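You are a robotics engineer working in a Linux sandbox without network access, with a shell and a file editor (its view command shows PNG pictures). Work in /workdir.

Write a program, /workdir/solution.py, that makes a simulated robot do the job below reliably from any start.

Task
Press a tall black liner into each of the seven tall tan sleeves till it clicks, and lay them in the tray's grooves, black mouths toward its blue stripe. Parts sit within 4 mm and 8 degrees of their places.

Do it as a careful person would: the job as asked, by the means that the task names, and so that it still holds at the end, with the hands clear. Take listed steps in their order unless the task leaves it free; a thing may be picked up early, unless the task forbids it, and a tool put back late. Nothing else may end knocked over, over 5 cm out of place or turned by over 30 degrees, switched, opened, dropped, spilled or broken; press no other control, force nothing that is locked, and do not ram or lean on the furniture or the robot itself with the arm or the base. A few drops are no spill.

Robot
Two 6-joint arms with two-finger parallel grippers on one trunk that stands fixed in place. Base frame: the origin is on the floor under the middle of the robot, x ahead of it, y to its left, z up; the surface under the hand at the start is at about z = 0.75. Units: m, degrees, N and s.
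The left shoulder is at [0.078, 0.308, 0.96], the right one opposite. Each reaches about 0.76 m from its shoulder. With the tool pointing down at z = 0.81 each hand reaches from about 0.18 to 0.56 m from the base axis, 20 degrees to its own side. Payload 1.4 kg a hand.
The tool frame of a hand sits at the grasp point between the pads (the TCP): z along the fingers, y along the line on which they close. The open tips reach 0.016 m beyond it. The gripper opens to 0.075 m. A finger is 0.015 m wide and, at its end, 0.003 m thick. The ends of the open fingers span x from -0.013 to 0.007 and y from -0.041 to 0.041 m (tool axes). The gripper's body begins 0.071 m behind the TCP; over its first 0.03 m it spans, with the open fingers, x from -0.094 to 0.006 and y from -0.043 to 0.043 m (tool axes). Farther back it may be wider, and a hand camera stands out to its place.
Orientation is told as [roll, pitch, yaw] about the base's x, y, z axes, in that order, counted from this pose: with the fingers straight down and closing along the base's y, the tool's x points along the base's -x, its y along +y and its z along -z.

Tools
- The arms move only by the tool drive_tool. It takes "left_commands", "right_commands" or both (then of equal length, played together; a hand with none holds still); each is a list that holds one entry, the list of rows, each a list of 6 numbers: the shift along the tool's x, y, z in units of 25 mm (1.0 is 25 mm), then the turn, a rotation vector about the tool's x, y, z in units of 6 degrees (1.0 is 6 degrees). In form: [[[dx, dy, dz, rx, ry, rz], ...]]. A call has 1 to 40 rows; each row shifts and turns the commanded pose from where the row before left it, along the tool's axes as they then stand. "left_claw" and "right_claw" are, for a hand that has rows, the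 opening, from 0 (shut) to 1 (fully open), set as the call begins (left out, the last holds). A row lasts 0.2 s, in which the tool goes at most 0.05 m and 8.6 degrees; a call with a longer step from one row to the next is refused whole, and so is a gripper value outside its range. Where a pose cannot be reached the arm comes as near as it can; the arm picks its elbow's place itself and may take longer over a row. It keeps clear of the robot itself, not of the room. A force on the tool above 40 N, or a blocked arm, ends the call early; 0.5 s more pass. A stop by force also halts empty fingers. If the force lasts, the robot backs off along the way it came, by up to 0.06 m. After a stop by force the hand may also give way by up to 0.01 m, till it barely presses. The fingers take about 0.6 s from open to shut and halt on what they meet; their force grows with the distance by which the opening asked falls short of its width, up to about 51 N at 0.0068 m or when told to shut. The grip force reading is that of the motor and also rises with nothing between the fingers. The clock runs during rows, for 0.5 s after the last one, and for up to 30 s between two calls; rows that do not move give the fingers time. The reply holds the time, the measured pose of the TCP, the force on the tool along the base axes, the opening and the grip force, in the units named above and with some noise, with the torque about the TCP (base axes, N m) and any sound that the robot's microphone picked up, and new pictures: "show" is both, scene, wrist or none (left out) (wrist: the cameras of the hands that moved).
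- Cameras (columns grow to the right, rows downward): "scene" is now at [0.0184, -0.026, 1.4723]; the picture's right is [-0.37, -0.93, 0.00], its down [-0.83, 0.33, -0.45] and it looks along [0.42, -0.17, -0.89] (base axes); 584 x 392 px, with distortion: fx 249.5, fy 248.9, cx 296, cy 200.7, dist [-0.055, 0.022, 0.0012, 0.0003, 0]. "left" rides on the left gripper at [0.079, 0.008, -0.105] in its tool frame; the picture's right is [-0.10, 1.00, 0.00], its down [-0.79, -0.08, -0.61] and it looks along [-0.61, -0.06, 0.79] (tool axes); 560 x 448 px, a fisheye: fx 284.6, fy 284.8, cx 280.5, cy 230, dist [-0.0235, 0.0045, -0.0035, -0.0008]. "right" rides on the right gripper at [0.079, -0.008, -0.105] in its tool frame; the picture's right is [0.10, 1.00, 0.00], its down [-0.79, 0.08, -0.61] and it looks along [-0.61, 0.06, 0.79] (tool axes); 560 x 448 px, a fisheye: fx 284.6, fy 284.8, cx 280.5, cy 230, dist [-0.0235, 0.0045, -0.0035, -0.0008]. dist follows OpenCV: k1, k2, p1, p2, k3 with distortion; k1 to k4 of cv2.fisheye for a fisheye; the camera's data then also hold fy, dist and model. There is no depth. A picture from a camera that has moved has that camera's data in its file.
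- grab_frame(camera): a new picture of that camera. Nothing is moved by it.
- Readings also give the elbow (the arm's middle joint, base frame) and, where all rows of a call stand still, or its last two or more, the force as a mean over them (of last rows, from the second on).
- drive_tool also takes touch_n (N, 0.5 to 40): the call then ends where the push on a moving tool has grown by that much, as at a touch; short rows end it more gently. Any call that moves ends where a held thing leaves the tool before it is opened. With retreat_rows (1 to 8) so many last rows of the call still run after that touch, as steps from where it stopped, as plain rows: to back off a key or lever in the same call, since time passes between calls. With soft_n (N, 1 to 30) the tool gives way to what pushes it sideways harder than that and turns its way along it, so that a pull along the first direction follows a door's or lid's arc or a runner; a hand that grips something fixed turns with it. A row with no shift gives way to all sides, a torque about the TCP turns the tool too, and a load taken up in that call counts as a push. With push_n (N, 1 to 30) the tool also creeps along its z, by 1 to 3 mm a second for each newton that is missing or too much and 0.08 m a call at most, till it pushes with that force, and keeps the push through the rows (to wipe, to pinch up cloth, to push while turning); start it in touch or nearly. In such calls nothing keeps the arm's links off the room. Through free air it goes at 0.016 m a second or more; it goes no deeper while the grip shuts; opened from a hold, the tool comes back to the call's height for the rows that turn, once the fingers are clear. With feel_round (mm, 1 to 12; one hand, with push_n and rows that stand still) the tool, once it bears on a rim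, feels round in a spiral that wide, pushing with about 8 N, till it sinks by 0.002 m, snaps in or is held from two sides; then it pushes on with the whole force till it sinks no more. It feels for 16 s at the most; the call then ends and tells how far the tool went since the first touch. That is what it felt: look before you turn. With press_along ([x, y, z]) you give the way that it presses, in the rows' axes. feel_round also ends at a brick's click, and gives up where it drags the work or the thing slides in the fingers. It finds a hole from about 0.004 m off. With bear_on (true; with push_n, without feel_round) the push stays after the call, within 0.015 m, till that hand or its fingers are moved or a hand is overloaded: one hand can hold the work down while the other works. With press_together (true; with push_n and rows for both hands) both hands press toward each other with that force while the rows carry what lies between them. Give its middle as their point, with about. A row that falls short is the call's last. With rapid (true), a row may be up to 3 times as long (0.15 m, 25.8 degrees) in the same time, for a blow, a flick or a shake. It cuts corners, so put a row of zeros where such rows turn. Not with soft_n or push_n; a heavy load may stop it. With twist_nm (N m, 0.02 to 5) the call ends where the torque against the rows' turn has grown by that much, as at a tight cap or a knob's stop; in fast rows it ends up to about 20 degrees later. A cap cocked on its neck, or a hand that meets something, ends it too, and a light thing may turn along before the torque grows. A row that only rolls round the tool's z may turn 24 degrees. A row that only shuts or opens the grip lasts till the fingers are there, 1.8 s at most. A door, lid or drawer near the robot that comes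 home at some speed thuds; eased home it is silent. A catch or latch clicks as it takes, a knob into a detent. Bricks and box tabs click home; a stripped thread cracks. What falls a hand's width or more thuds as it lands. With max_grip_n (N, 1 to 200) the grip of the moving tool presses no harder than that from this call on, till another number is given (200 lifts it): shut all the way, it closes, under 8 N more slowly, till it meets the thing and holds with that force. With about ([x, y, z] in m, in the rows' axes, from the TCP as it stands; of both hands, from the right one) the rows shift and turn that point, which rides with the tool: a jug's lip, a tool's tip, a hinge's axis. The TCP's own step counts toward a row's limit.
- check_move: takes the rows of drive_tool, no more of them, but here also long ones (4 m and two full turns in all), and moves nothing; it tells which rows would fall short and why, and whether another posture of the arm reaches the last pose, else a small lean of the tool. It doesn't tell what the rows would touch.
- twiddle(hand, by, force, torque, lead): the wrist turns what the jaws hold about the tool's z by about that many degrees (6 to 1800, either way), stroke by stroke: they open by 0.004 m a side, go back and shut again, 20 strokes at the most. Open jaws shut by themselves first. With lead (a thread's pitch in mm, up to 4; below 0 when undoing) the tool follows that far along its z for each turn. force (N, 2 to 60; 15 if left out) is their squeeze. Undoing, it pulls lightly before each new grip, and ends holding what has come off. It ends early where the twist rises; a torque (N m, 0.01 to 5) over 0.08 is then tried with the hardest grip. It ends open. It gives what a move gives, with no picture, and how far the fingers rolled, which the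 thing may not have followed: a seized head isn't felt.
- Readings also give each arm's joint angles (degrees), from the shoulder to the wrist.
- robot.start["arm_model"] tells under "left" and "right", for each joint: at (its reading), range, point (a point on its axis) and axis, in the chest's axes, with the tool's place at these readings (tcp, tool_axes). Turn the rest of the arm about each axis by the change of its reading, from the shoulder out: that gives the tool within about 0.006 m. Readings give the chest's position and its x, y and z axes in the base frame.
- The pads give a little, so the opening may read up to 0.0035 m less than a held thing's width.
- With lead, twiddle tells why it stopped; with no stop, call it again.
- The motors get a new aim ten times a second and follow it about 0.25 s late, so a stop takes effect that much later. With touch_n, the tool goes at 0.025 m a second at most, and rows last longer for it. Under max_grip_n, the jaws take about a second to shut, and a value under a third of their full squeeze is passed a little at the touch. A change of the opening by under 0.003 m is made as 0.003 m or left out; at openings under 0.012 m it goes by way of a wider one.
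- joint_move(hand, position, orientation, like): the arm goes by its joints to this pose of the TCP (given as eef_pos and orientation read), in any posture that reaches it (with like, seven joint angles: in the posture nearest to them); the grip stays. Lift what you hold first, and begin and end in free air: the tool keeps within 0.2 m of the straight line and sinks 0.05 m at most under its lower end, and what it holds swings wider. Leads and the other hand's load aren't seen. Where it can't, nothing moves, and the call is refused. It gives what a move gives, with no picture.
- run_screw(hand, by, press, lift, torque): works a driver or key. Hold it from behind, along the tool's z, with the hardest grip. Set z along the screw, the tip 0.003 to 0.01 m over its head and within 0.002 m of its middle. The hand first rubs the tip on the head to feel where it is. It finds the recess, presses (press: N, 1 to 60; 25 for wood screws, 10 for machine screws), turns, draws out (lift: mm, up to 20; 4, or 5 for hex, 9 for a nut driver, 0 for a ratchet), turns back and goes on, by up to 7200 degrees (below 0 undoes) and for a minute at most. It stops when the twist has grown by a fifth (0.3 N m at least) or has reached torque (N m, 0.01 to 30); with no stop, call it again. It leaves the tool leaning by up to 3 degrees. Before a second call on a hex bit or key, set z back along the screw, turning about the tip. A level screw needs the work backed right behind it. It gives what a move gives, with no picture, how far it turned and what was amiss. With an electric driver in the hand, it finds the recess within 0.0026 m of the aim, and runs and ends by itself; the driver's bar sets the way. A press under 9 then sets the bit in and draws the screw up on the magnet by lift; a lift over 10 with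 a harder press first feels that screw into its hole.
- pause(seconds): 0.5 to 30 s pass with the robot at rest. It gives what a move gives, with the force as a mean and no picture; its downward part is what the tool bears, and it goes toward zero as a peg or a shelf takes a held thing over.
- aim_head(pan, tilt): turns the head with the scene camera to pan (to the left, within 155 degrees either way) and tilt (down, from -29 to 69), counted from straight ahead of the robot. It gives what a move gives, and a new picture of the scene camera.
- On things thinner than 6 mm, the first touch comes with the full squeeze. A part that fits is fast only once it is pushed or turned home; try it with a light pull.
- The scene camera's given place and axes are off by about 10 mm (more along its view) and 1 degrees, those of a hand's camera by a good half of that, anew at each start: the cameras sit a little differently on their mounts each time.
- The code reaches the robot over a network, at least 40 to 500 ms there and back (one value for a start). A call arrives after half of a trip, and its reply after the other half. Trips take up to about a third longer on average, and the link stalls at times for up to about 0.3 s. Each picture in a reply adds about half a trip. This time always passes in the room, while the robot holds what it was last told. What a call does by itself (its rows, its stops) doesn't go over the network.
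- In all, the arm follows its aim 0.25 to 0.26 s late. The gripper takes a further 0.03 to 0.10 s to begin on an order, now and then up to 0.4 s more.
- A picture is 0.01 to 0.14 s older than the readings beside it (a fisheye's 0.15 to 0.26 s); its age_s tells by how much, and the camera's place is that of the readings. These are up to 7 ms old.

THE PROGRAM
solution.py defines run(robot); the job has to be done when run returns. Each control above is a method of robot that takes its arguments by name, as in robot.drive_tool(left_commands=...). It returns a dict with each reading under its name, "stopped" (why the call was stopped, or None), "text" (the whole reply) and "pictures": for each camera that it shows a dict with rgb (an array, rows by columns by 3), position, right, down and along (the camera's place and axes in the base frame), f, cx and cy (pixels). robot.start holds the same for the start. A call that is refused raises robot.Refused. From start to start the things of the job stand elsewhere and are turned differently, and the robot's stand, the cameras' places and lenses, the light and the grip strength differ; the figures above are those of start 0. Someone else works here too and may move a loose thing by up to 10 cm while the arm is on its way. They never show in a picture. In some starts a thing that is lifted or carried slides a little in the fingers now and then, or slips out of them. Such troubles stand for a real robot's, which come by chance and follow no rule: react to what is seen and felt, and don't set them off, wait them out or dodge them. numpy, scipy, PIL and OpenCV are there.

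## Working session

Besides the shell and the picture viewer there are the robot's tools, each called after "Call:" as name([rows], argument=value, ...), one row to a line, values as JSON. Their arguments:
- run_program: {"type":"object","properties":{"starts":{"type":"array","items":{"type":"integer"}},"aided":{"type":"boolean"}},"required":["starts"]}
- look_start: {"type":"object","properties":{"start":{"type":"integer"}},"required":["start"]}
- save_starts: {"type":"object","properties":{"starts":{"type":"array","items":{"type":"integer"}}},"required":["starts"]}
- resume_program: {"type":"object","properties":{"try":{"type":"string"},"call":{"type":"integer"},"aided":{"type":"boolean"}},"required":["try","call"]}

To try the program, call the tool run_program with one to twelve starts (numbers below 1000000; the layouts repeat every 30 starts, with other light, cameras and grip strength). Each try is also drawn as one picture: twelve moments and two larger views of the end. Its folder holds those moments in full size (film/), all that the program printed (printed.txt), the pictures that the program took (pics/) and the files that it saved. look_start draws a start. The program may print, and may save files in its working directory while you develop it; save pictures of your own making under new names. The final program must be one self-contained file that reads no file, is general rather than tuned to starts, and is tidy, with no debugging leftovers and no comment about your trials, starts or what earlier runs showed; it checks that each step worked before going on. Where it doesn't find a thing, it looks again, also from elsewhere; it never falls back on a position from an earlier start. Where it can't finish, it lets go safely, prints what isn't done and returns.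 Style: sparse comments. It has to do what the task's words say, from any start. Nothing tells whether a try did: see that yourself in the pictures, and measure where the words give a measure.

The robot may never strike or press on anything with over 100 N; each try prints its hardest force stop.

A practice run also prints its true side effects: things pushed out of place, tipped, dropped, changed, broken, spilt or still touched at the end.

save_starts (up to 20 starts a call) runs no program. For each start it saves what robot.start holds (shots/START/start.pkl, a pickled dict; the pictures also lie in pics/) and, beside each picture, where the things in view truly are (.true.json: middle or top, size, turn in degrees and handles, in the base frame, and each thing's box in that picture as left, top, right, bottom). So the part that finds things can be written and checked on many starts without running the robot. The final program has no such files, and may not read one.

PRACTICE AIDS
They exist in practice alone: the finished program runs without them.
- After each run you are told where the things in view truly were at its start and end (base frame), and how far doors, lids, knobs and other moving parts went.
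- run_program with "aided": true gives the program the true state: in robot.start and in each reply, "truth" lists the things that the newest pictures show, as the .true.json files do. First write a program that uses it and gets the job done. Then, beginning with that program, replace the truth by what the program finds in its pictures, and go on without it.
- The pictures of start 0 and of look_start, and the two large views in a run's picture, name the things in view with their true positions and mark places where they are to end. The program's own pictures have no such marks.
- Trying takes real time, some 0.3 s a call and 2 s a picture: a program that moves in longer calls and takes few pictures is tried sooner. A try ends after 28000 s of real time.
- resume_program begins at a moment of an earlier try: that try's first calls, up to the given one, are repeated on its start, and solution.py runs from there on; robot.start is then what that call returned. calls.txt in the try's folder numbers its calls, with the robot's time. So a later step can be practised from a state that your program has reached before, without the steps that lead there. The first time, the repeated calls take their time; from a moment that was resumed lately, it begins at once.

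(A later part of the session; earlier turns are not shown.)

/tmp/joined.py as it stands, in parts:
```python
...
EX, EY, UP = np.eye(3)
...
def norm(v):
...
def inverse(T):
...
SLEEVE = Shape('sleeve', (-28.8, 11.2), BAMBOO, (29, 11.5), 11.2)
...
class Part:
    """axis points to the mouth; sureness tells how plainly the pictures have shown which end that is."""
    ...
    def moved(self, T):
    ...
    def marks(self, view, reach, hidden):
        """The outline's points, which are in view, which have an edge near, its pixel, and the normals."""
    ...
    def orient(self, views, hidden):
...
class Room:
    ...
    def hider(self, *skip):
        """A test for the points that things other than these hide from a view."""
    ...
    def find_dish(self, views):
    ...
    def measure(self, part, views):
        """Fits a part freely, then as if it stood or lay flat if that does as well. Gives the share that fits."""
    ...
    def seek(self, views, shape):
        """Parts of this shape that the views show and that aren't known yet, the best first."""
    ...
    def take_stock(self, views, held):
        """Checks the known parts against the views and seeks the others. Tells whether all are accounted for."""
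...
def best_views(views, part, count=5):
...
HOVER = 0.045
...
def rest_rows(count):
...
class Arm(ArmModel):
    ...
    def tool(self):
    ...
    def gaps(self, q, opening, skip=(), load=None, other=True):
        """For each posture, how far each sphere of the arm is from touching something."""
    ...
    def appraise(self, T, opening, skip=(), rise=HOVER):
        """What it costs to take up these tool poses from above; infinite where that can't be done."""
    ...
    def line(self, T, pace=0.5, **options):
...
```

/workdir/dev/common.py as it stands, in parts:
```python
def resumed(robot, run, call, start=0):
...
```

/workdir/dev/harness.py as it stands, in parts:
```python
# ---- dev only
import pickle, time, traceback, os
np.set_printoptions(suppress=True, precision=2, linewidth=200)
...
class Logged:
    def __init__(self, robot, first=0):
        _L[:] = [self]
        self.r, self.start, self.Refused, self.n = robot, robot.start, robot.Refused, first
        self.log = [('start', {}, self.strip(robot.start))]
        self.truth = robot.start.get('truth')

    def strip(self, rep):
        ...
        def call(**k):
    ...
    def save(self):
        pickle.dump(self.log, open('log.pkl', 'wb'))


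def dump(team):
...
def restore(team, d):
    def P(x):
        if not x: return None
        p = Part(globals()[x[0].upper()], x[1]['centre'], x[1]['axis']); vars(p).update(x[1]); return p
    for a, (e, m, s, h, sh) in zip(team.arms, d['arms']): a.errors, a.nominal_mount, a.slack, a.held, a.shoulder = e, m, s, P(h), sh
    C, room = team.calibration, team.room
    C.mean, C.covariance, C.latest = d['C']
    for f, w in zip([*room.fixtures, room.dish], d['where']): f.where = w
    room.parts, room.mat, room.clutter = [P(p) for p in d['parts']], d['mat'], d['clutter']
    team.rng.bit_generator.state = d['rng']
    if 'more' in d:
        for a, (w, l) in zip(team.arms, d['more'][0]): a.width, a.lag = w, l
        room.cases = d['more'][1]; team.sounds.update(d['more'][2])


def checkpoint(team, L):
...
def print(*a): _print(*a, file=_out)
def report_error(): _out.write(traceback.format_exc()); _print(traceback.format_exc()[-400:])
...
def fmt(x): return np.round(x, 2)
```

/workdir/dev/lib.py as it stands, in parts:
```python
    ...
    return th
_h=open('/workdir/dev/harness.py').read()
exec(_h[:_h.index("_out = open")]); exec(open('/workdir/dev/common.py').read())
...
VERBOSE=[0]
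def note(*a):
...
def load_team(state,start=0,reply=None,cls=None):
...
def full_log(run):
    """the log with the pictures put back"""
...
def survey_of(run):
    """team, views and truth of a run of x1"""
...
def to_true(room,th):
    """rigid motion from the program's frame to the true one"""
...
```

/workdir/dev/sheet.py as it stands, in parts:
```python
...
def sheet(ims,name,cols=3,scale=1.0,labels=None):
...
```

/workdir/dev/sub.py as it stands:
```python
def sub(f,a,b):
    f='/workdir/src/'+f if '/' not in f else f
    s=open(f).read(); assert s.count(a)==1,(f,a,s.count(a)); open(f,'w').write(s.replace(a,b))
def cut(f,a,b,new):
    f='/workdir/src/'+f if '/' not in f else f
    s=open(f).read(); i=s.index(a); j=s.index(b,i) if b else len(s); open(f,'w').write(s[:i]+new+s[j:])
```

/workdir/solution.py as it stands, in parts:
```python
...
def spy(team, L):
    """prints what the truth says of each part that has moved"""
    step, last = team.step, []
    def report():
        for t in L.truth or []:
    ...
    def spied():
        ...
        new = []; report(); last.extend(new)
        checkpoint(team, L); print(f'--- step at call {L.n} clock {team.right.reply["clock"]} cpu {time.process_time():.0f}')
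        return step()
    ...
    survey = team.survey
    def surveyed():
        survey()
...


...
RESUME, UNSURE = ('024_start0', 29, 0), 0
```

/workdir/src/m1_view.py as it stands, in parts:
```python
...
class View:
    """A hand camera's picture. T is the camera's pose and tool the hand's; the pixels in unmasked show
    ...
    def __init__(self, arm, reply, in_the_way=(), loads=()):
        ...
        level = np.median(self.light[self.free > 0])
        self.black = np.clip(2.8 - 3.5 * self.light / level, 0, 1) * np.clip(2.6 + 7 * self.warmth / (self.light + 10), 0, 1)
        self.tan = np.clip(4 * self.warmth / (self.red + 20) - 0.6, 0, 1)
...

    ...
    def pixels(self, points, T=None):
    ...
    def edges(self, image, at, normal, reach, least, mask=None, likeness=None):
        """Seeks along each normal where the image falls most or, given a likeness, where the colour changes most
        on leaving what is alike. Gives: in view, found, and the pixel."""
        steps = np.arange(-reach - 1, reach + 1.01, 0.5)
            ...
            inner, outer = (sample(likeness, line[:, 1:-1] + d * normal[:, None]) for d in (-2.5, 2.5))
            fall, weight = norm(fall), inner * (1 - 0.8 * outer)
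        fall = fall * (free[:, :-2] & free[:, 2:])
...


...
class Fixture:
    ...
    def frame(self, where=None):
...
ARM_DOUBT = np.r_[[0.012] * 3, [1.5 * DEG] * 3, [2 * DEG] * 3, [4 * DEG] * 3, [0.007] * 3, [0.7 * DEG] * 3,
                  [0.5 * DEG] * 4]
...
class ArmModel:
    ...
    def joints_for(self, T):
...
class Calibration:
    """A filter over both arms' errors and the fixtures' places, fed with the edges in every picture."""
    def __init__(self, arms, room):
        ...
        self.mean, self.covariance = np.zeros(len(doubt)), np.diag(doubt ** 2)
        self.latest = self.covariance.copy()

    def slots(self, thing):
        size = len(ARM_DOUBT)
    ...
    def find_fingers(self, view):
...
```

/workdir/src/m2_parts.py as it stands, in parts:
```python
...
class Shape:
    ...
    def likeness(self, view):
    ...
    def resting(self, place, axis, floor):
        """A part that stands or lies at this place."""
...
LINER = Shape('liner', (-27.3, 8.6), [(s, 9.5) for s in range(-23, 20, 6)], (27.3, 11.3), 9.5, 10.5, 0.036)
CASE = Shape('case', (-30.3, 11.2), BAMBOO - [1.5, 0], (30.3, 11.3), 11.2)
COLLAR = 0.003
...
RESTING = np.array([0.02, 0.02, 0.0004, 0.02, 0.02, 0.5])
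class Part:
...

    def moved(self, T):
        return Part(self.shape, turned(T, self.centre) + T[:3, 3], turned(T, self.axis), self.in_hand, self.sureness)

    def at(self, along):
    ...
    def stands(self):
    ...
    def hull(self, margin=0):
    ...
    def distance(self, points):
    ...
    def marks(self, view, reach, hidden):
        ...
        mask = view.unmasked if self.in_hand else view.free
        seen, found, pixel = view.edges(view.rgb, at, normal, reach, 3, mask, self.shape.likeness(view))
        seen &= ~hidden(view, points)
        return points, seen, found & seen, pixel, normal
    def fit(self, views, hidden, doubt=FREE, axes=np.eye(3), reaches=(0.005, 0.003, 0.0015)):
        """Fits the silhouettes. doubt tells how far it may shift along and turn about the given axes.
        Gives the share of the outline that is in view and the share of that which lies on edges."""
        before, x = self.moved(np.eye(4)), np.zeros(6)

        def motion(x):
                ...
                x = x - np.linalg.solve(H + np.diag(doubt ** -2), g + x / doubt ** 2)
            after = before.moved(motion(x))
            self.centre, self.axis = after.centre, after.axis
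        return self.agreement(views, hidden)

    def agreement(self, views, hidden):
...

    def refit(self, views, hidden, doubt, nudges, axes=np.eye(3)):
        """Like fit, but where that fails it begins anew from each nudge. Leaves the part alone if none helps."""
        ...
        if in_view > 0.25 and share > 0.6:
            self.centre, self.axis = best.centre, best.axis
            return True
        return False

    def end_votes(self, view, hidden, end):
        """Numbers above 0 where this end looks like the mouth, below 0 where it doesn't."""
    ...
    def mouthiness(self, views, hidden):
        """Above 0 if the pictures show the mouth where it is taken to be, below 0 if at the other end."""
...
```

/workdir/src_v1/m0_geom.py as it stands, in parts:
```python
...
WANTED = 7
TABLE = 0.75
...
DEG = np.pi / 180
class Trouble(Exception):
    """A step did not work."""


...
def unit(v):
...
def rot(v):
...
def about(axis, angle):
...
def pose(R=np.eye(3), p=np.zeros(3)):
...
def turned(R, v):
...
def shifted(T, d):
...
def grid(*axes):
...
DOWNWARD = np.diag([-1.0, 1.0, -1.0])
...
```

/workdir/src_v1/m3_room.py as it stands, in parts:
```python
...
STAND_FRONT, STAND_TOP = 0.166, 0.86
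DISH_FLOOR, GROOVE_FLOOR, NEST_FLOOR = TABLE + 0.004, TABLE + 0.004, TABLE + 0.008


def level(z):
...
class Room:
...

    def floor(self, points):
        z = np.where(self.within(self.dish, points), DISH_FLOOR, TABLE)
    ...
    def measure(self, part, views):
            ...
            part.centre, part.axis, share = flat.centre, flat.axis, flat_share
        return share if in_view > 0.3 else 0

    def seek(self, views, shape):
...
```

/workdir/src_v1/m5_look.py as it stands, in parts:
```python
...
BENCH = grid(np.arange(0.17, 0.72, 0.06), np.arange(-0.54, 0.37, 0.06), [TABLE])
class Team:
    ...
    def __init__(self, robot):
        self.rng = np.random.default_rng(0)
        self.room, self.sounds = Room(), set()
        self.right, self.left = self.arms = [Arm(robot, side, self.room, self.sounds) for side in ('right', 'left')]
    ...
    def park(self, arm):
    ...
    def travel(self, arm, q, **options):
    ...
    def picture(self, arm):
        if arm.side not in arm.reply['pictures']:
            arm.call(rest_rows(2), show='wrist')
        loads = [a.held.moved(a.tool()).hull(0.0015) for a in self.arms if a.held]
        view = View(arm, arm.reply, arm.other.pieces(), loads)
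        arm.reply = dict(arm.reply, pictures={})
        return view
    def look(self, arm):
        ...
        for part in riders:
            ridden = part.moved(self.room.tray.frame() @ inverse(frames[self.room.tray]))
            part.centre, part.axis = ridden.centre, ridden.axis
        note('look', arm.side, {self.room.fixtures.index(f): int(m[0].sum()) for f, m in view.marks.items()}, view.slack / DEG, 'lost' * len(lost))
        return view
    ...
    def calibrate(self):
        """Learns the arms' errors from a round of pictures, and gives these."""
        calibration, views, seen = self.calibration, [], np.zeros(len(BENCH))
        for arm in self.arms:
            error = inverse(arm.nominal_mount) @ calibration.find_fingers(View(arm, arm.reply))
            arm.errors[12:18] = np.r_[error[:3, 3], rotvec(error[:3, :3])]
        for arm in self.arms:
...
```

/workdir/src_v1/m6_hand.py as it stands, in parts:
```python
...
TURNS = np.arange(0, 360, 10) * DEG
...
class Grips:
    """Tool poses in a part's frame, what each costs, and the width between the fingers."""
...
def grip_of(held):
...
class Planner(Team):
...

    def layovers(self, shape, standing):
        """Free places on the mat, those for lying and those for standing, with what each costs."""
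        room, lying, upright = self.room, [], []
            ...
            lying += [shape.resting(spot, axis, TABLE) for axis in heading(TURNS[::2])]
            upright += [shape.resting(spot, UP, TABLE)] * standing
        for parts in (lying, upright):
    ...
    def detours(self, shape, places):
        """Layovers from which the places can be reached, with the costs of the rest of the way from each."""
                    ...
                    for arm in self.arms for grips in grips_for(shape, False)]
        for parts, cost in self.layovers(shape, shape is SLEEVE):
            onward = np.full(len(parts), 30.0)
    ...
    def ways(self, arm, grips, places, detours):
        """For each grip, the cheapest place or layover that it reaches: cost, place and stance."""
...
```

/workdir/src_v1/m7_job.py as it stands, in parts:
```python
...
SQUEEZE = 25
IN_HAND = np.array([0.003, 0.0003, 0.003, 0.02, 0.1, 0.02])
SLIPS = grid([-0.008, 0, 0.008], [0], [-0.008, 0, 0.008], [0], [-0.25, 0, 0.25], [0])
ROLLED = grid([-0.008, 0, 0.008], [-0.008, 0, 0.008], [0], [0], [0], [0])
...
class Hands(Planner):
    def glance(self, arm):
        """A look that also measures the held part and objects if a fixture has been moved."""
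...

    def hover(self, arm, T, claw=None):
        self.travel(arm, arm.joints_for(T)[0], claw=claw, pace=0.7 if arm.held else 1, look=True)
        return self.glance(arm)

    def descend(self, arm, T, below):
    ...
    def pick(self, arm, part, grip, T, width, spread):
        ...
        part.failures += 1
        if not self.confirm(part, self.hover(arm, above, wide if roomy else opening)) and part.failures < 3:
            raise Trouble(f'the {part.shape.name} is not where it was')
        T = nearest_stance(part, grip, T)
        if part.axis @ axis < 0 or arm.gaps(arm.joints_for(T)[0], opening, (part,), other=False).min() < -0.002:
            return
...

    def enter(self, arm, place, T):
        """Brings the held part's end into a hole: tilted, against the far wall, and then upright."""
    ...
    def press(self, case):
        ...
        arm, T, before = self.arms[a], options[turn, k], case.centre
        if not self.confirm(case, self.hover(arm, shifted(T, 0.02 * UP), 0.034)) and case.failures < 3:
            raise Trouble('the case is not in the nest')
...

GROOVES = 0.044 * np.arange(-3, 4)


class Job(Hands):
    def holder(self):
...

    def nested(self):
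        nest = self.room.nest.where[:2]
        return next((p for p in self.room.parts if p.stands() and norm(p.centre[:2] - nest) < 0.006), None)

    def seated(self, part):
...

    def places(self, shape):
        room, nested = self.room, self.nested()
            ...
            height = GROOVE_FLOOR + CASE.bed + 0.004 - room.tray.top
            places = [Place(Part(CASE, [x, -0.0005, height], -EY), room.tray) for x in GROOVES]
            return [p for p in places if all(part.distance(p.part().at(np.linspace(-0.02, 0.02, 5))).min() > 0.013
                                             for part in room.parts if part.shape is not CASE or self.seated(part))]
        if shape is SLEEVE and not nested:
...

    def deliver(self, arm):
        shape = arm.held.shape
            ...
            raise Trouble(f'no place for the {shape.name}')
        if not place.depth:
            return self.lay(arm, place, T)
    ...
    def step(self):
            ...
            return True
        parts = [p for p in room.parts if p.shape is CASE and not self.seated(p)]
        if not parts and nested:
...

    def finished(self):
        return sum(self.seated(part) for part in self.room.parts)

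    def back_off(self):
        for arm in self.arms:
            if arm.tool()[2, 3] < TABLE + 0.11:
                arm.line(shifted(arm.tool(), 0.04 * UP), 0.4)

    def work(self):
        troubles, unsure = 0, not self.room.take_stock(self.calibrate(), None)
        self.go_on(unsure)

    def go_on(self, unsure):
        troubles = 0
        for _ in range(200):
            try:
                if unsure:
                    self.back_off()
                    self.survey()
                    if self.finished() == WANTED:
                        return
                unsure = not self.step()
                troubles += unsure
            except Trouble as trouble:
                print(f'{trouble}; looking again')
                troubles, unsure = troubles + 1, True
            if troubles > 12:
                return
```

```bash
cd /workdir/dev; cat > a11.py <<'EOF'
from lib import *
def crop(v,p,hid,k=6,half=36):
    img=cv2.resize(v.rgb.clip(0,255).astype(np.uint8),None,fx=k,fy=k,interpolation=cv2.INTER_CUBIC); img=(255*(img/255.)**.8).astype(np.uint8)
    pts,seen,found,pix,_=p.marks(v,3,hid)
    for u,c,r in [(u,(0,255,0),1) for u in v.pixels(pts[seen])]+[(u,(255,0,255),2) for u in pix[found]]:
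        cv2.circle(img,tuple(np.round((u+.5)*k-.5).astype(int).tolist()),r,c,-1)
    u,w=(v.pixels(p.centre[None])[0]*k).astype(int)
    return cv2.copyMakeBorder(img,*[half*k]*4,0)[w:w+2*half*k,u:u+2*half*k][::-1,::-1]
if __name__=='__main__':
  ims=[]
  for s in(2,5,9):
    team,views,th=survey_of(f'023_start{s}'); room=team.room; room.parts=[]; room.take_stock(views,None)
    T=inverse(to_true(room,th))
    t=[t for t in th if 'tall' in t['name'] and 'sleeve' in t['name'] and t['tilt']<10][0]
    p=Part(SLEEVE,t['centre'],UP).moved(T); own=min(room.parts,key=lambda q:norm(q.centre-p.centre)); print((own.centre-p.centre)*1e3,t)
    ims+=[crop(v,p,room.hider(own)) for v in best_views(views,p)[:4]]
  sheet(ims,'a',4,1)
EOF
python a11.py
```

```text
[-1.51 -1.59 -0.14] {'name': 'tall tan sleeve', 'centre': [0.501, 0.286, 0.783], 'size': [0.023, 0.023, 0.058], 'yaw': -90.0, 'tilt': 0, 'foot_top_z': [0.754, 0.812]}
[-1.18 -1.67 -0.82] {'name': 'tall tan sleeve', 'centre': [0.546, 0.294, 0.783], 'size': [0.023, 0.023, 0.058], 'yaw': -92.0, 'tilt': 0, 'foot_top_z': [0.754, 0.812]}
[ 0.72 -0.31 -0.42] {'name': 'tall tan sleeve', 'centre': [0.549, 0.144, 0.783], 'size': [0.023, 0.023, 0.058], 'yaw': -90.0, 'tilt': 0, 'foot_top_z': [0.754, 0.812]}
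```

View /workdir/view/a.png

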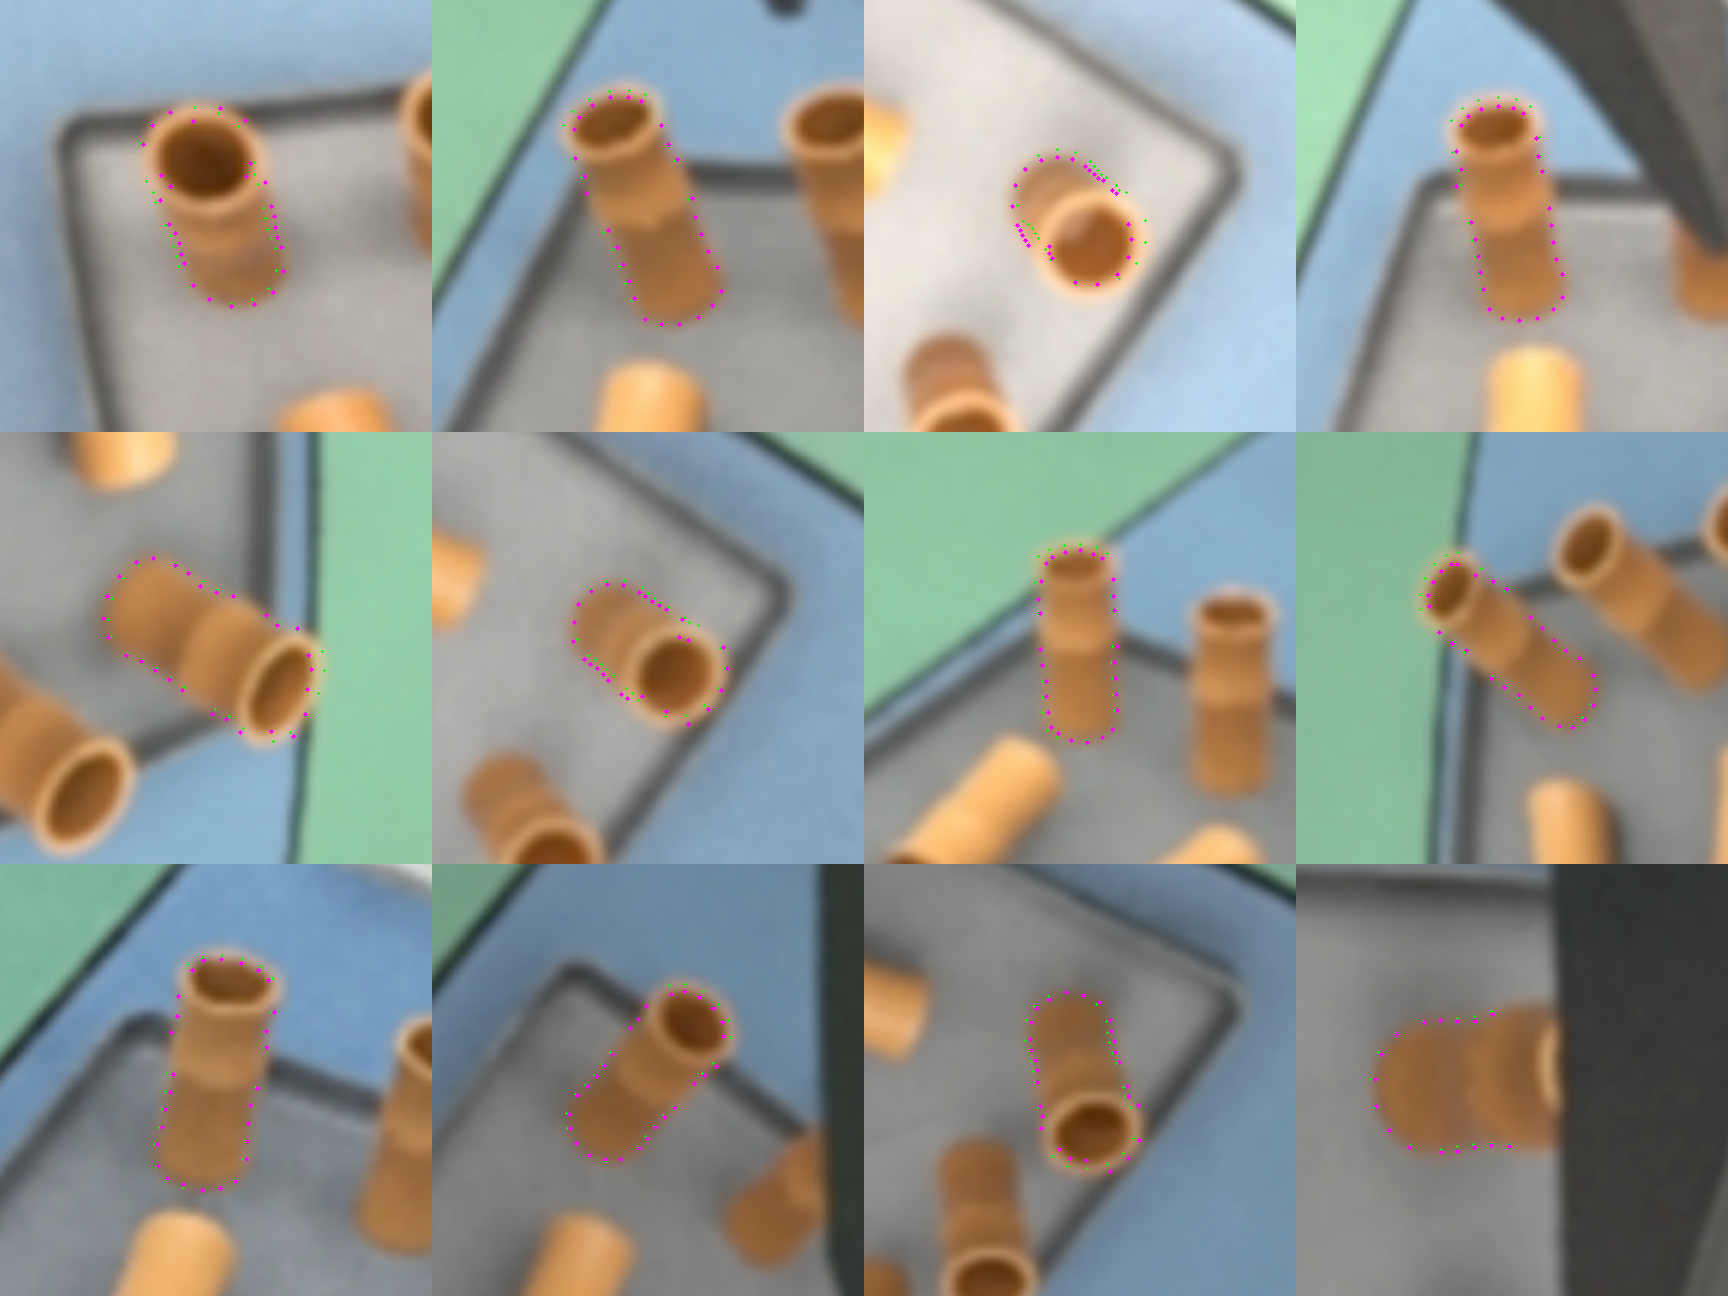

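```bash
cd /workdir/dev; cat > _e.py <<'EOF'
from sub import *
sub('m1_view.py','''        """Seeks along each normal where the image falls most or, given a likeness, where the colour changes most
        on leaving what is alike. Gives: in view, found, and the pixel."""''','''        """Seeks along each normal where the image falls most, and with it the likeness if one is given.
        Gives: in view, found, and the pixel."""''')
sub('m1_view.py',"            fall, weight = norm(fall), inner * (1 - 0.8 * outer)","            weight = inner * (1 - 0.7 * outer)")
sub('m2_parts.py',"        seen, found, pixel = view.edges(view.rgb, at, normal, reach, 3, mask, self.shape.likeness(view))\n",
'''        likeness = self.shape.likeness(view)
        seen, found, pixel = view.edges(view.dark if self.shape is LINER else view.warmth, at, normal, reach, 1.5, mask, likeness)
        if self.shape is CASE:
            black = (points - self.centre) @ self.axis > CASE.half - COLLAR
            _, found[black], pixel[black] = view.edges(view.dark, at[black], normal[black], reach, 1.5, mask, likeness)
''')
EOF
python _e.py; OMP_NUM_THREADS=1 python a10.py
```

```text
[True, True, True, True, True, True, True, True, True] [3.2, 3.2, 3.4, 3.3, 3.3, 3.6, 3.5, 3.8, 3.3]
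standing sleeve 40 rms [0.58 0.7  0.45 0.  ] max [1.19 1.35 0.72 0.  ] share 0.99 0.94 sure 0.83 nearer % 1.12 0.67
lying sleeve 16 rms [0.39 0.55 0.28 0.37] max [0.87 1.07 0.68 0.89] share 0.95 0.86 sure 0.11 nearer % -0.85 0.6
lying liner 56 rms [52.55 42.53  2.34 19.76] max [393.2  318.23  17.13  82.88] share 0.93 0.77 sure 0.16 nearer % -1.1 0.62
```

```bash
cd /workdir/dev; cat > a12.py <<'EOF'
from a11 import *
ims=[]
for s in [2,3,4,5,6,8,9,10,11]:
    team,views,th=survey_of(f'023_start{s}'); room=team.room; room.parts=[]; room.find_dish(views)
    T=to_true(room,th); row=[]
    for shape in(SLEEVE,LINER):
      for p,ch in room.seek(views,shape):
        e=min(norm(p.moved(T).centre-u['centre']) for u in th if 'tall' in u['name'])
        p.orient(ch,room.hider()); sh=room.measure(p,ch)
        if e<.01: room.parts.append(p); row.append(sh)
        else:
            print(s,shape.name,p.centre,p.axis,'share',fmt(sh),len(ch)); ims+=[crop(v,p,room.hider()) for v in ch[:2]]
    print(s,fmt(row))
sheet(ims[:12],'a',4,1)
EOF
python a12.py
```

```text
2 [0.96 0.97 0.96 0.94 0.94 0.91 0.86 0.99 0.97 0.85 0.86 0.8  0.91 0.85]
3 sleeve [0.53 0.56 0.76] [0.01 1.   0.  ] share 0.57 1
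3 [1.   1.   1.   0.99 0.99 0.93 0.91 0.97 0.94 0.94 0.97 0.96 0.89 0.81]
4 sleeve [ 0.18 -0.59  0.78] [-0.01 -0.    1.  ] share 0.5 1
4 sleeve [ 0.17 -0.21  0.75] [-0.03  1.   -0.04] share 0.65 4
4 [1.   0.99 0.99 0.99 0.97 0.97 0.95 0.98 0.96 0.97 0.94 0.88 0.89 0.82]
5 [1.   0.98 0.99 0.99 0.99 0.96 0.98 1.   1.   0.97 0.99 1.   0.95 0.89]
6 liner [0.25 0.33 0.75] [ 0.    1.   -0.03] share 0.49 5
6 liner [0.23 0.35 0.75] [ 0.99 -0.13  0.11] share 0.59 5
6 [1.   1.   1.   0.99 0.99 0.96 0.95 0.96 0.96 0.92 0.92 0.94 0.89 0.94]
8 sleeve [0.51 0.23 0.78] [ 0. -0.  1.] share 0.99 5
8 sleeve [0.51 0.12 0.78] [ 0.01 -0.    1.  ] share 0.99 5
8 sleeve [0.44 0.06 0.78] [ 0.01 -0.    1.  ] share 0.98 5
8 sleeve [0.52 0.07 0.78] [0.01 0.   1.  ] share 0.98 5
8 sleeve [0.51 0.18 0.78] [ 0. -0.  1.] share 0.97 5
8 sleeve [0.44 0.14 0.77] [-1.    0.02  0.  ] share 0.94 5
8 sleeve [0.44 0.21 0.77] [-0.97 -0.24 -0.  ] share 0.92 5
8 sleeve [ 0.17 -0.14  0.75] [ 0.02 -1.    0.05] share 0.65 5
8 sleeve [ 0.17 -0.12  0.76] [-0.02  1.   -0.06] share 0.57 5
8 liner [ 0.28 -0.33  0.76] [-0.08  0.99  0.06] share 0.89 5
8 liner [ 0.32 -0.4   0.76] [0.21 0.97 0.07] share 0.89 5
8 liner [ 0.35 -0.15  0.76] [0.19 0.98 0.04] share 0.9 5
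8 liner [ 0.53 -0.3   0.76] [-0.5  -0.87  0.05] share 0.89 5
8 liner [ 0.37 -0.07  0.76] [-0.96 -0.29  0.04] share 0.81 5
8 [0.93 0.8 ]
9 sleeve [ 0.22 -0.54  0.75] [ 0.01 -1.    0.02] share 0.51 3
9 [1.   1.   0.99 0.99 0.98 0.99 0.98 1.   0.96 0.93 1.   0.99 0.88 0.91]
10 sleeve [0.2  0.41 0.75] [0.01 1.   0.01] share 0.5 4
10 sleeve [ 0.27 -0.46  0.75] [-0.04 -1.    0.06] share 0.61 4
10 sleeve [0.2  0.35 0.75] [ 0.01  1.   -0.02] share 0.56 4
10 liner [0.24 0.3  0.74] [ 1.   -0.02 -0.03] share 0.85 5
10 [1.   1.   1.   1.   0.99 0.99 0.94 0.94 0.93 0.99 0.94 0.89 0.77 0.76]
11 [1.   1.   0.99 0.99 0.99 0.95 0.97 0.99 0.97 0.96 0.96 0.95 0.97 0.99]
```

View /workdir/view/a.png

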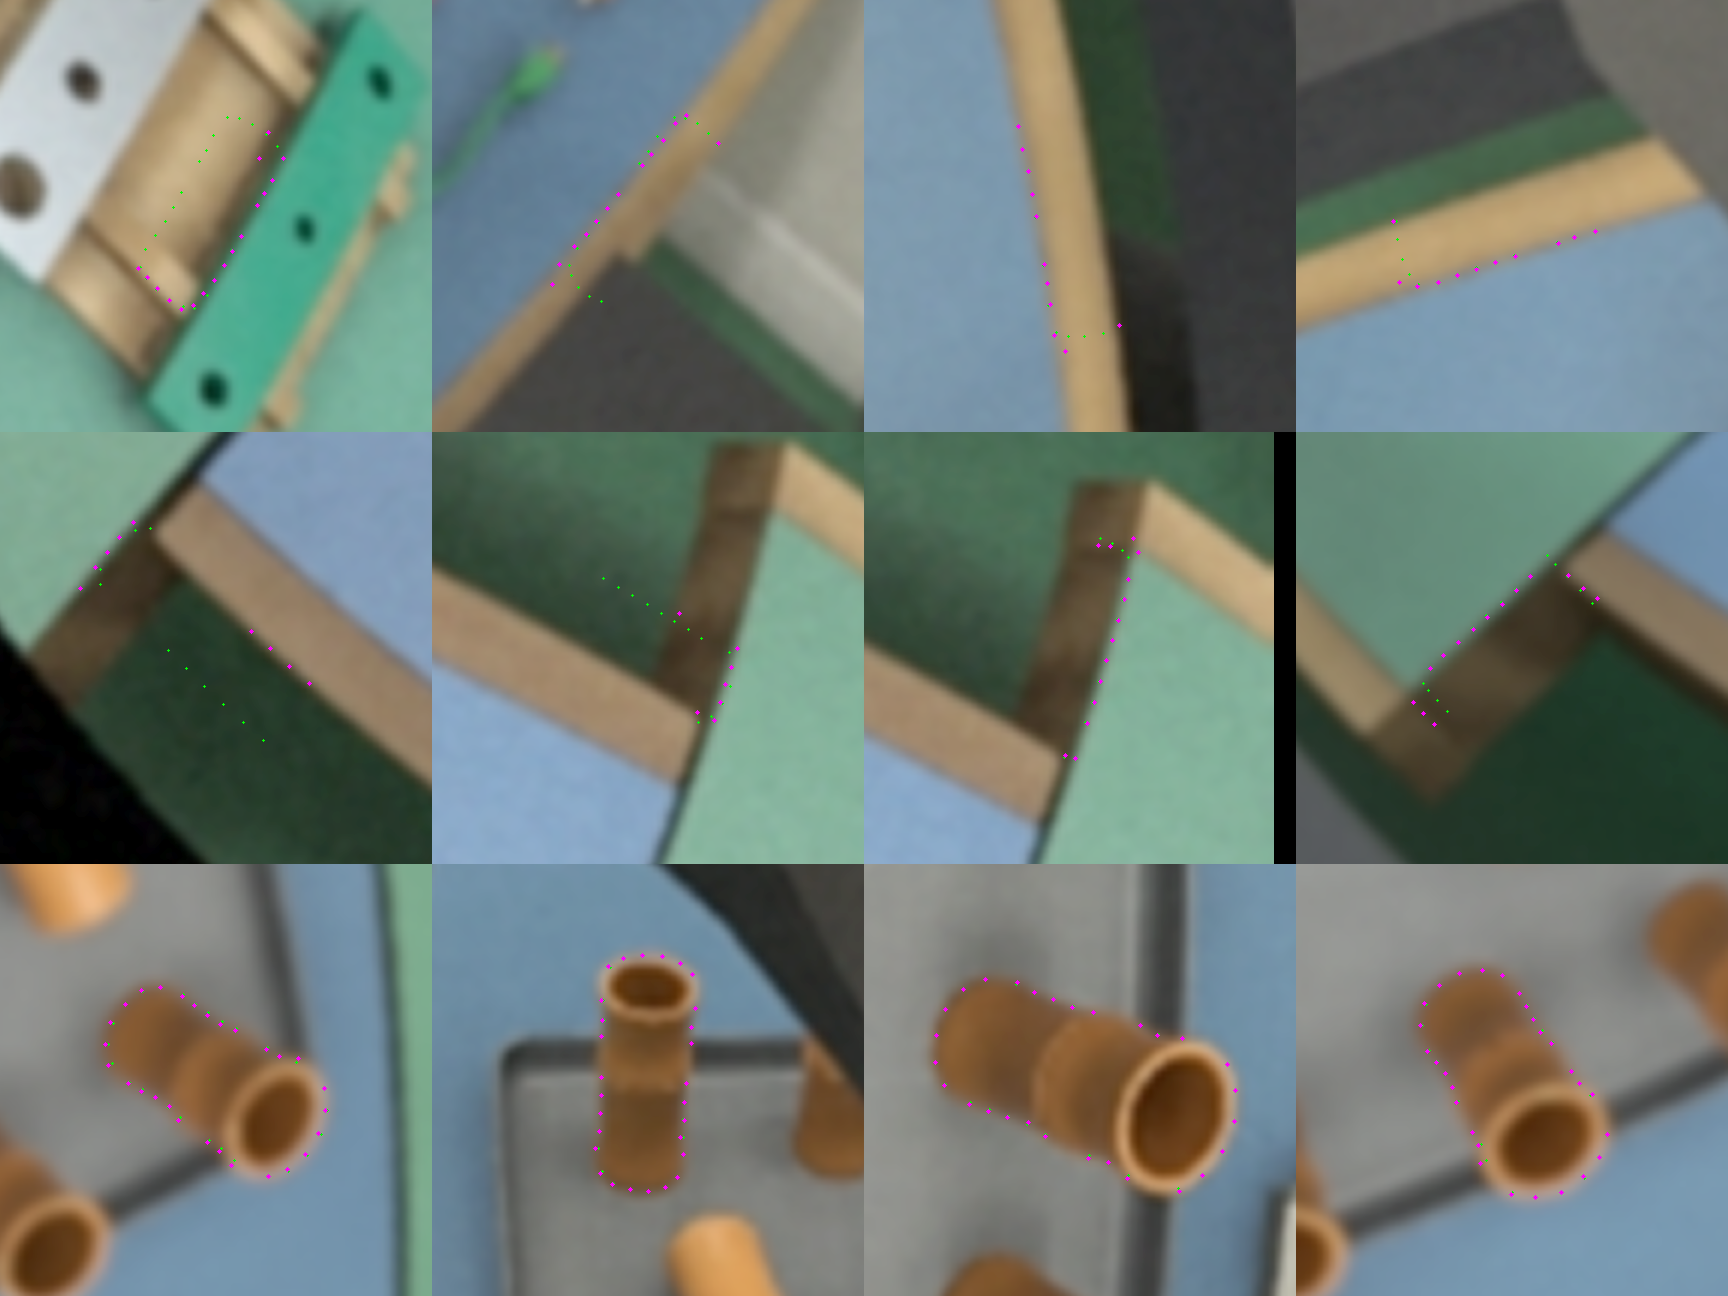

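```bash
cd /workdir/dev; cat > _e.py <<'EOF'
from sub import *
sub('m0_geom.py','''    """A step did not work."""
''','''    """A step did not work, so the bench has to be looked over again."""


class Slid(Trouble):
    """The held part has shifted in the fingers, so its way has to be planned again."""
''')
sub('m1_view.py',"np.clip(2.8 - 3.5 * self.light / level, 0, 1) * np.clip(2.6 + 7 * self.warmth / (self.light + 10), 0, 1)",
 "np.clip(2.7 - 3.7 * self.light / level, 0, 1) * np.clip(2.6 - 7 * np.ptp(self.rgb, axis=2) / (self.light + 12), 0, 1)")
sub('m3_room.py',"        return share if in_view > 0.3 else 0\n","        return share if in_view > 0.3 and part.hull()[:, 2].min() > TABLE - 0.004 else 0\n")
cut('m2_parts.py',"    def refit(self","    def end_votes",'''    def refit(self, views, hidden, doubt, nudges=(), axes=np.eye(3), least=0.6):
        """Like fit, but where that fails it begins anew from each nudge. Leaves the part alone if none helps."""
        results = []
        for x in np.vstack([np.zeros(6), *nudges]):
            trial = Part(self.shape, self.centre + axes @ x[:3], rot(axes @ x[3:]) @ self.axis, self.in_hand)
            in_view, share = trial.fit(views, hidden, doubt, axes, (0.004, 0.0025, 0.0012))
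            results.append((share * min(1, in_view / 0.35) - 0.05 * x.any(), in_view, share, trial))
            if results[-1][0] > 0.87:
                break
        _, in_view, share, best = max(results, key=lambda result: result[0])
        if in_view > 0.25 and share > least:
            self.centre, self.axis = best.centre, best.axis
            return True
        return False

''')
sub('m2_parts.py','''    def moved(self, T):
        return Part(self.shape, turned(T, self.centre) + T[:3, 3], turned(T, self.axis), self.in_hand, self.sureness)
''','''    def moved(self, T=np.eye(4)):
        return Part(self.shape, turned(T, self.centre) + T[:3, 3], turned(T, self.axis), self.in_hand, self.sureness)

    def take_pose(self, other):
        self.centre, self.axis = other.centre, other.axis
''')
sub('m2_parts.py',"self.moved(np.eye(4)), np.zeros(6)","self.moved(), np.zeros(6)")
sub('m2_parts.py','''            after = before.moved(motion(x))
            self.centre, self.axis = after.centre, after.axis
''','''            self.take_pose(before.moved(motion(x)))
''')
sub('m2_parts.py',"            self.centre, self.axis = best.centre, best.axis\n","            self.take_pose(best)\n")
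sub('m5_look.py','''            ridden = part.moved(self.room.tray.frame() @ inverse(frames[self.room.tray]))
            part.centre, part.axis = ridden.centre, ridden.axis
''','''            part.take_pose(part.moved(self.room.tray.frame() @ inverse(frames[self.room.tray])))
''')
cut('m7_job.py',"IN_HAND =","ROLLED",'''GRIPPED = np.array([0.0015, 0.0003, 0.0004, 0.015, 0.015, 0.015])
SLIDING = np.array([0.006, 0.0003, 0.003, 0.015, 0.15, 0.015])
NESTED = np.array([0.0004, 0.0004, 0.001, 0.01, 0.01, 0.5])
SLIDES = grid([0, -0.007, 0.007, -0.014, 0.014], [0], [0], [0], [0, -0.2, 0.2, -0.4, 0.4], [0])[1:]
''')
cut('m7_job.py',"    def glance(self","    def hover",'''    def glance(self, arm, just_taken=False):
        """A look that objects if something in view isn't where it was."""
        view = self.look(arm)
        if view.changed:
            raise Trouble('something on the table has been moved')
        if arm.held:
            self.watch(arm, view, just_taken)
        return view

    def watch(self, arm, view, just_taken):
        """Checks the held part's seat in the fingers. One camera tells little of its distance."""
        part, hidden = arm.held.moved(view.tool), self.room.hider()
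        sight = unit(part.centre - view.T[:3, 3])
        across = unit(np.cross(view.tool[:3, 1], sight))
        axes = np.stack([across, np.cross(sight, across), sight], 1)
        if just_taken:
            part.refit([view], hidden, GRIPPED, axes=axes)
        in_view, share = part.agreement([view], hidden)
        slid = share < 0.75 and part.refit([view], hidden, SLIDING, SLIDES, axes, max(0.75, share + 0.25))
        arm.held.take_pose(part.moved(inverse(view.tool)))
        note('held', (in_view, share), arm.held.centre * 1e3, arm.held.axis, 'SLID' * slid)
        if slid:
            raise Slid(f'the {part.shape.name} slid in the fingers')

    def confirm(self, part, view):
        """Measures a part that rests where it is taken to be, and weighs anew which end is its mouth."""
        hidden = self.room.hider(part)
        before = part.centre
        if not part.refit([view], hidden, *((NESTED,) if self.room.in_nest(part) else (RESTING, ROLLED))):
            note('not confirmed', part.agreement([view], hidden))
            return False
        part.sureness += part.mouthiness([view], hidden)
        note('confirmed', part.shape.name, part.agreement([view], hidden), (part.centre - before) * 1e3, part.mouthiness([view], hidden))
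        if part.sureness < 0:
            part.axis, part.sureness = -part.axis, -part.sureness
        return True

    def check_others(self, view, skip=None):
        for part in self.room.parts:
            trial, hidden = part.moved(), self.room.hider(part)
            if part is not skip and norm(part.centre - view.T[:3, 3]) < 0.28 and trial.agreement([view], hidden)[0] > 0.75:
                if not trial.refit([view], hidden, RESTING, ROLLED, least=0.45):
                    note('missing', part.shape.name, part.centre * 1e3)
                    raise Trouble(f'a {part.shape.name} has been moved')
                if norm(trial.centre - part.centre) > 0.004:
                    note('shifted', part.shape.name, part.centre * 1e3, (trial.centre - part.centre) * 1e3)
                    part.take_pose(trial)

''')
sub('m7_job.py','''    def hover(self, arm, T, claw=None):
        self.travel(arm, arm.joints_for(T)[0], claw=claw, pace=0.7 if arm.held else 1, look=True)
        return self.glance(arm)
''','''    def hover(self, arm, T, claw=None, part=None):
        self.travel(arm, arm.joints_for(T)[0], claw=claw, pace=0.7 if arm.held else 1, look=True)
        view = self.glance(arm)
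        self.check_others(view, part)
        return view
''')
sub('m7_job.py',"self.hover(arm, above, wide if roomy else opening))","self.hover(arm, above, wide if roomy else opening, part))")
sub('m7_job.py',"self.hover(arm, shifted(T, 0.02 * UP), 0.034))","self.hover(arm, shifted(T, 0.02 * UP), 0.034, case))")
sub('m7_job.py',"        if part.axis @ axis < 0 or arm.gaps(","        if self.room.seated(part) or part.axis @ axis < 0 or arm.gaps(")
sub('m7_job.py','''show='wrist')
        self.glance(arm)

    def release''','''show='wrist')
        self.glance(arm, just_taken=True)

    def release''')
cut('m7_job.py',"GROOVES =","class Job","")
cut('m7_job.py',"    def nested(self)","    def places",'''    def nested(self):
        return next(filter(self.room.in_nest, self.room.parts), None)

''')
sub('m7_job.py',"[x, -0.0005, height]","[x, -0.0007, height]")
sub('m7_job.py',"or self.seated(part))]","or room.seated(part))]")
sub('m7_job.py',"and not self.seated(p)]","and not room.seated(p)]")
sub('m3_room.py',"TABLE + 0.004, TABLE + 0.008\n","TABLE + 0.004, TABLE + 0.008\nGROOVES = 0.044 * np.arange(-3, 4)\n")
sub('m3_room.py',"    def floor(self, points):",'''    def in_nest(self, part):
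        return part.stands() and norm(part.centre[:2] - self.nest.where[:2]) < 0.006

    def seated(self, part):
        local = part.moved(inverse(self.tray.frame()))
        return (part.shape is CASE and np.abs(local.centre[0] - GROOVES).min() < 0.003
                and abs(local.centre[1] + 0.0007) < 0.0028 and -local.axis[1] > np.cos(4.5 * DEG))

    def floor(self, points):''')
# layovers: standing either way up as a last resort
sub('m6_hand.py','''    def layovers(self, shape, standing):
        """Free places on the mat, those for lying and those for standing, with what each costs."""''','''    def layovers(self, shape, standing):
        """Free places on the mat, those for lying and those for standing along given axes, with what each costs."""''')
sub('m6_hand.py',"            upright += [shape.resting(spot, UP, TABLE)] * standing","            upright += [shape.resting(spot, axis, TABLE) for axis in standing]")
sub('m6_hand.py',"self.layovers(shape, shape is SLEEVE):","self.layovers(shape, [UP] * (shape is SLEEVE)):")
cut('m7_job.py',"    def deliver(self","        if not place.depth:",'''    def anywhere(self, shape):
        return [(parts, cost) for parts, cost in self.layovers(shape, [UP, -UP])]

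    def deliver(self, arm):
        shape = arm.held.shape
        places, grips = self.places(shape), Grips([grip_of(arm.held)], [0], arm.width)
        cost, place, T = self.ways(arm, grips, places * (arm.held.failures == 0), self.detours(shape, places))[0]
        if np.isinf(cost):
            cost, place, T = self.ways(arm, grips, [], self.layovers(shape, [UP, -UP]))[0]
        note('deliver', cost, place.part().centre * 1e3, place.part().axis, arm.joints_for(T)[0] / DEG)
        if np.isinf(cost):
            self.put_down(arm)
            raise Trouble(f'the {shape.name} could not be set down flat')
''')
cut('m7_job.py',"    def anywhere(self","    def deliver","")
cut('m7_job.py',"    def finished(self)",None,'''    def finished(self):
        return sum(map(self.room.seated, self.room.parts))

    def back_off(self):
        for arm in self.arms:
            if arm.tool()[2, 3] < TABLE + 0.11:
                arm.line(shifted(arm.tool(), 0.04 * UP), 0.4)

    def work(self, unsure=True):
        troubles = 0
        for _ in range(300):
            try:
                if not self.calibration.ready:
                    self.back_off()
                    unsure = not self.room.take_stock(self.calibrate(), None)
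                if unsure:
                    self.back_off()
                    self.survey()
                    if self.finished() == WANTED:
                        return
                unsure = not self.step()
                troubles += unsure
            except Slid as slid:
                print(slid)
                unsure = False
            except (Trouble, self.refused) as trouble:
                print(f'{trouble}; looking again')
                troubles, unsure = troubles + (1 if self.calibration.ready else 8), True
            if troubles > 20:
                return

    def wind_up(self):
        for arm in self.arms:
            try:
                if arm.held:
                    self.put_down(arm)
                self.back_off()
                self.park(arm)
            except (Trouble, self.refused) as trouble:
                print(trouble)
        if self.finished() == WANTED:
            print(f'All {WANTED} cases lie in their grooves.')
        else:
            print(f'Not done: only {self.finished()} of {WANTED} sleeves have a liner and lie in a groove.')


def run(robot):
    job = Job(robot)
    job.work()
    job.wind_up()
''')
sub('m7_job.py',"    def enter(self, arm, place, T):",'''    def put_down(self, arm):
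        """Lowers the held part onto free mat in whatever pose it has, with the fingers downward, and lets go."""
        spots = np.array([part.centre for parts, _ in self.layovers(arm.held.shape, []) for part in parts[::9]]).reshape(-1, 3)
        hand = about(UP, TURNS) @ DOWNWARD
        height = max(0.018, arm.held.hull()[:, 2].max() + 0.001)
        T = pose(hand, spots[:, None] * [1, 1, 0] + (TABLE + height) * UP).reshape(-1, 4, 4)
        cost = arm.appraise(T, arm.width + 0.011)
        if np.isfinite(cost).any():
            self.travel(arm, arm.joints_for(shifted(T[cost.argmin()], HOVER * UP))[0], pace=0.7)
            self.descend(arm, T[cost.argmin()], 0)
        arm.held = None
        arm.call(rest_rows(2), claw=arm.width + 0.011)

    def enter(self, arm, place, T):''')
sub('m5_look.py',"        self.rng = np.random.default_rng(0)\n","        self.rng, self.refused = np.random.default_rng(0), robot.Refused\n")
sub('m1_view.py',"        self.latest = self.covariance.copy()\n\n    def slots","        self.latest, self.ready = self.covariance.copy(), False\n\n    def slots")
sub('m1_view.py',"        self.latest = self.covariance.copy()\n\n    def doubt","        self.latest, self.ready = self.covariance.copy(), True\n\n    def doubt")
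sub('m5_look.py','''        calibration, views, seen = self.calibration, [], np.zeros(len(BENCH))
        for arm in self.arms:
            error = inverse(arm.nominal_mount) @ calibration.find_fingers(View(arm, arm.reply))
''','''        for fixture in self.room.fixtures:
            fixture.where = None
        self.calibration = calibration = Calibration(self.arms, self.room)
        views, seen = [], np.zeros(len(BENCH))
        for arm in self.arms:
            arm.errors = np.zeros(len(ARM_DOUBT))
            error = inverse(arm.nominal_mount) @ calibration.find_fingers(View(arm, arm.robot.start))
''')
sub('/workdir/dev/harness.py',"    C.mean, C.covariance, C.latest = d['C']\n","    C.mean, C.covariance, C.latest = d['C']; C.ready = True\n")
sub('/workdir/dev/harness.py',"        pickle.dump(self.log, open('log.pkl', 'wb'))\n","        pickle.dump(self.log, open('log.pkl', 'wb')); pickle.dump(self.looks, open('looks.pkl', 'wb'))\n")
sub('/workdir/dev/harness.py',"        self.truth = robot.start.get('truth')\n","        self.truth, self.looks, self.first = robot.start.get('truth'), {}, first\n")
EOF
python _e.py; cat > x10.py <<'EOF'


def spy(team, L):
    """prints what the truth says of each part that has moved"""
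    step, look, last = team.step, team.look, []
    def report():
        new = []
        for t in L.truth or []:
            if ('tall' in t['name'] or 'tray' in t['name'] or 'rack' in t['name']):
                if not any(u['name'] == t['name'] and norm(np.subtract(u['centre'], t['centre'])) < 0.0025 for u in last):
                    if last: print('      truth', t['name'][-6:], t['centre'], 'tilt', t['tilt'], 'yaw', t['yaw'])
                    new.append(t)
        last.extend(new)
    def spied():
        report()
        checkpoint(team, L); print(f'--- step at call {L.n} clock {team.right.reply["clock"]} cpu {time.process_time():.0f}')
        return step()
    def looked(arm):
        d = copy.deepcopy(dict(dump(team), mat=None, clutter=None))
        view = look(arm); L.looks[L.n] = arm.side, d
        return view
    team.step, team.look = spied, looked
    survey = team.survey
    def surveyed():
        survey()
        print('surveyed', team.room.cases, [(p.shape.name[0], *np.round(p.centre[:2] * 1e3).astype(int).tolist()) for p in team.room.parts])
    team.survey = surveyed


def run(robot):
    if robot.start['clock'] > 0:
        L, team = resumed(robot, *RESUME)
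    else:
        L = Logged(robot); team = Job(L)
    spy(team, L)
    try:
        team.work(UNSURE)
        team.wind_up()
        print('finished', team.finished(), 'calls', L.n, 'clock', team.right.reply['clock'], 'cpu', time.process_time())
    except Exception:
        report_error()
    L.save()
EOF
sed -i 's/^import pickle, time, traceback, os/import pickle, time, traceback, os, copy/' harness.py
OMP_NUM_THREADS=1 python a10.py; cat > r3.py <<'EOF'
from lib import *
VERBOSE[0]=1
log=full_log('025'); first=29
for s,ns in((29,(31,32,41)),(56,(56,58,59)),(86,(86,88,89)),(96,()),(104,(104,105,106)),(128,(128,129,130)),(145,(145,146,147)),(164,(164,166,167))):
    team=load_team(f'025_start0/state{s}.pkl'); arm=team.holder()
    for n in ns:
        for a in team.arms: a.reply=log[n-first][2]
        print(n,end=' ')
        try: VERBOSE[0]=0; v=team.look(arm); VERBOSE[0]=1; team.watch(arm,v,False); team.check_others(v)
        except Trouble as e: print(e)
for s,n in((67,67),(67,69),(79,80),(175,175),(175,177),(190,192)):
    team=load_team(f'025_start0/state{s}.pkl'); r=log[n-first][2]; arm=getattr(team,list(r['pictures'])[0])
    for a in team.arms: a.reply=r
    p=team.nested(); p.take_pose(CASE.resting(team.room.nest.where,UP,NEST_FLOOR))
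    VERBOSE[0]=0; v=team.look(arm); VERBOSE[0]=1; print(n,end=' '); team.confirm(p,v); team.check_others(v,p)
EOF
python r3.py
```

```text
[True, True, True, True, True, True, True, True, True] [3.5, 3.4, 3.6, 3.6, 3.7, 3.4, 3.7, 3.5, 3.3]
standing sleeve 40 rms [0.58 0.7  0.45 0.  ] max [1.19 1.35 0.72 0.  ] share 0.99 0.94 sure 0.83 nearer % 1.12 0.67
lying sleeve 16 rms [0.39 0.55 0.28 0.37] max [0.87 1.07 0.68 0.89] share 0.95 0.86 sure 0.11 nearer % -0.85 0.6
lying liner 56 rms [ 0.58  0.52  0.5  19.17] max [ 1.52  1.43  0.86 82.85] share 0.93 0.74 sure 0.17 nearer % -1.06 0.58
31 Traceback (most recent call last):
  File "/workdir/dev/r3.py", line 9, in <module>
    try: VERBOSE[0]=0; v=team.look(arm); VERBOSE[0]=1; team.watch(arm,v,False); team.check_others(v)
                                                       ~~~~~~~~~~^^^^^^^^^^^^^
  File "/tmp/joined.py", line 1550, in watch
    note('held', (in_view, share), arm.held.centre * 1e3, arm.held.axis, 'SLID' * slid)
                                                                         ~~~~~~~^~~~~~
TypeError: can't multiply sequence by non-int of type 'numpy.bool'
```

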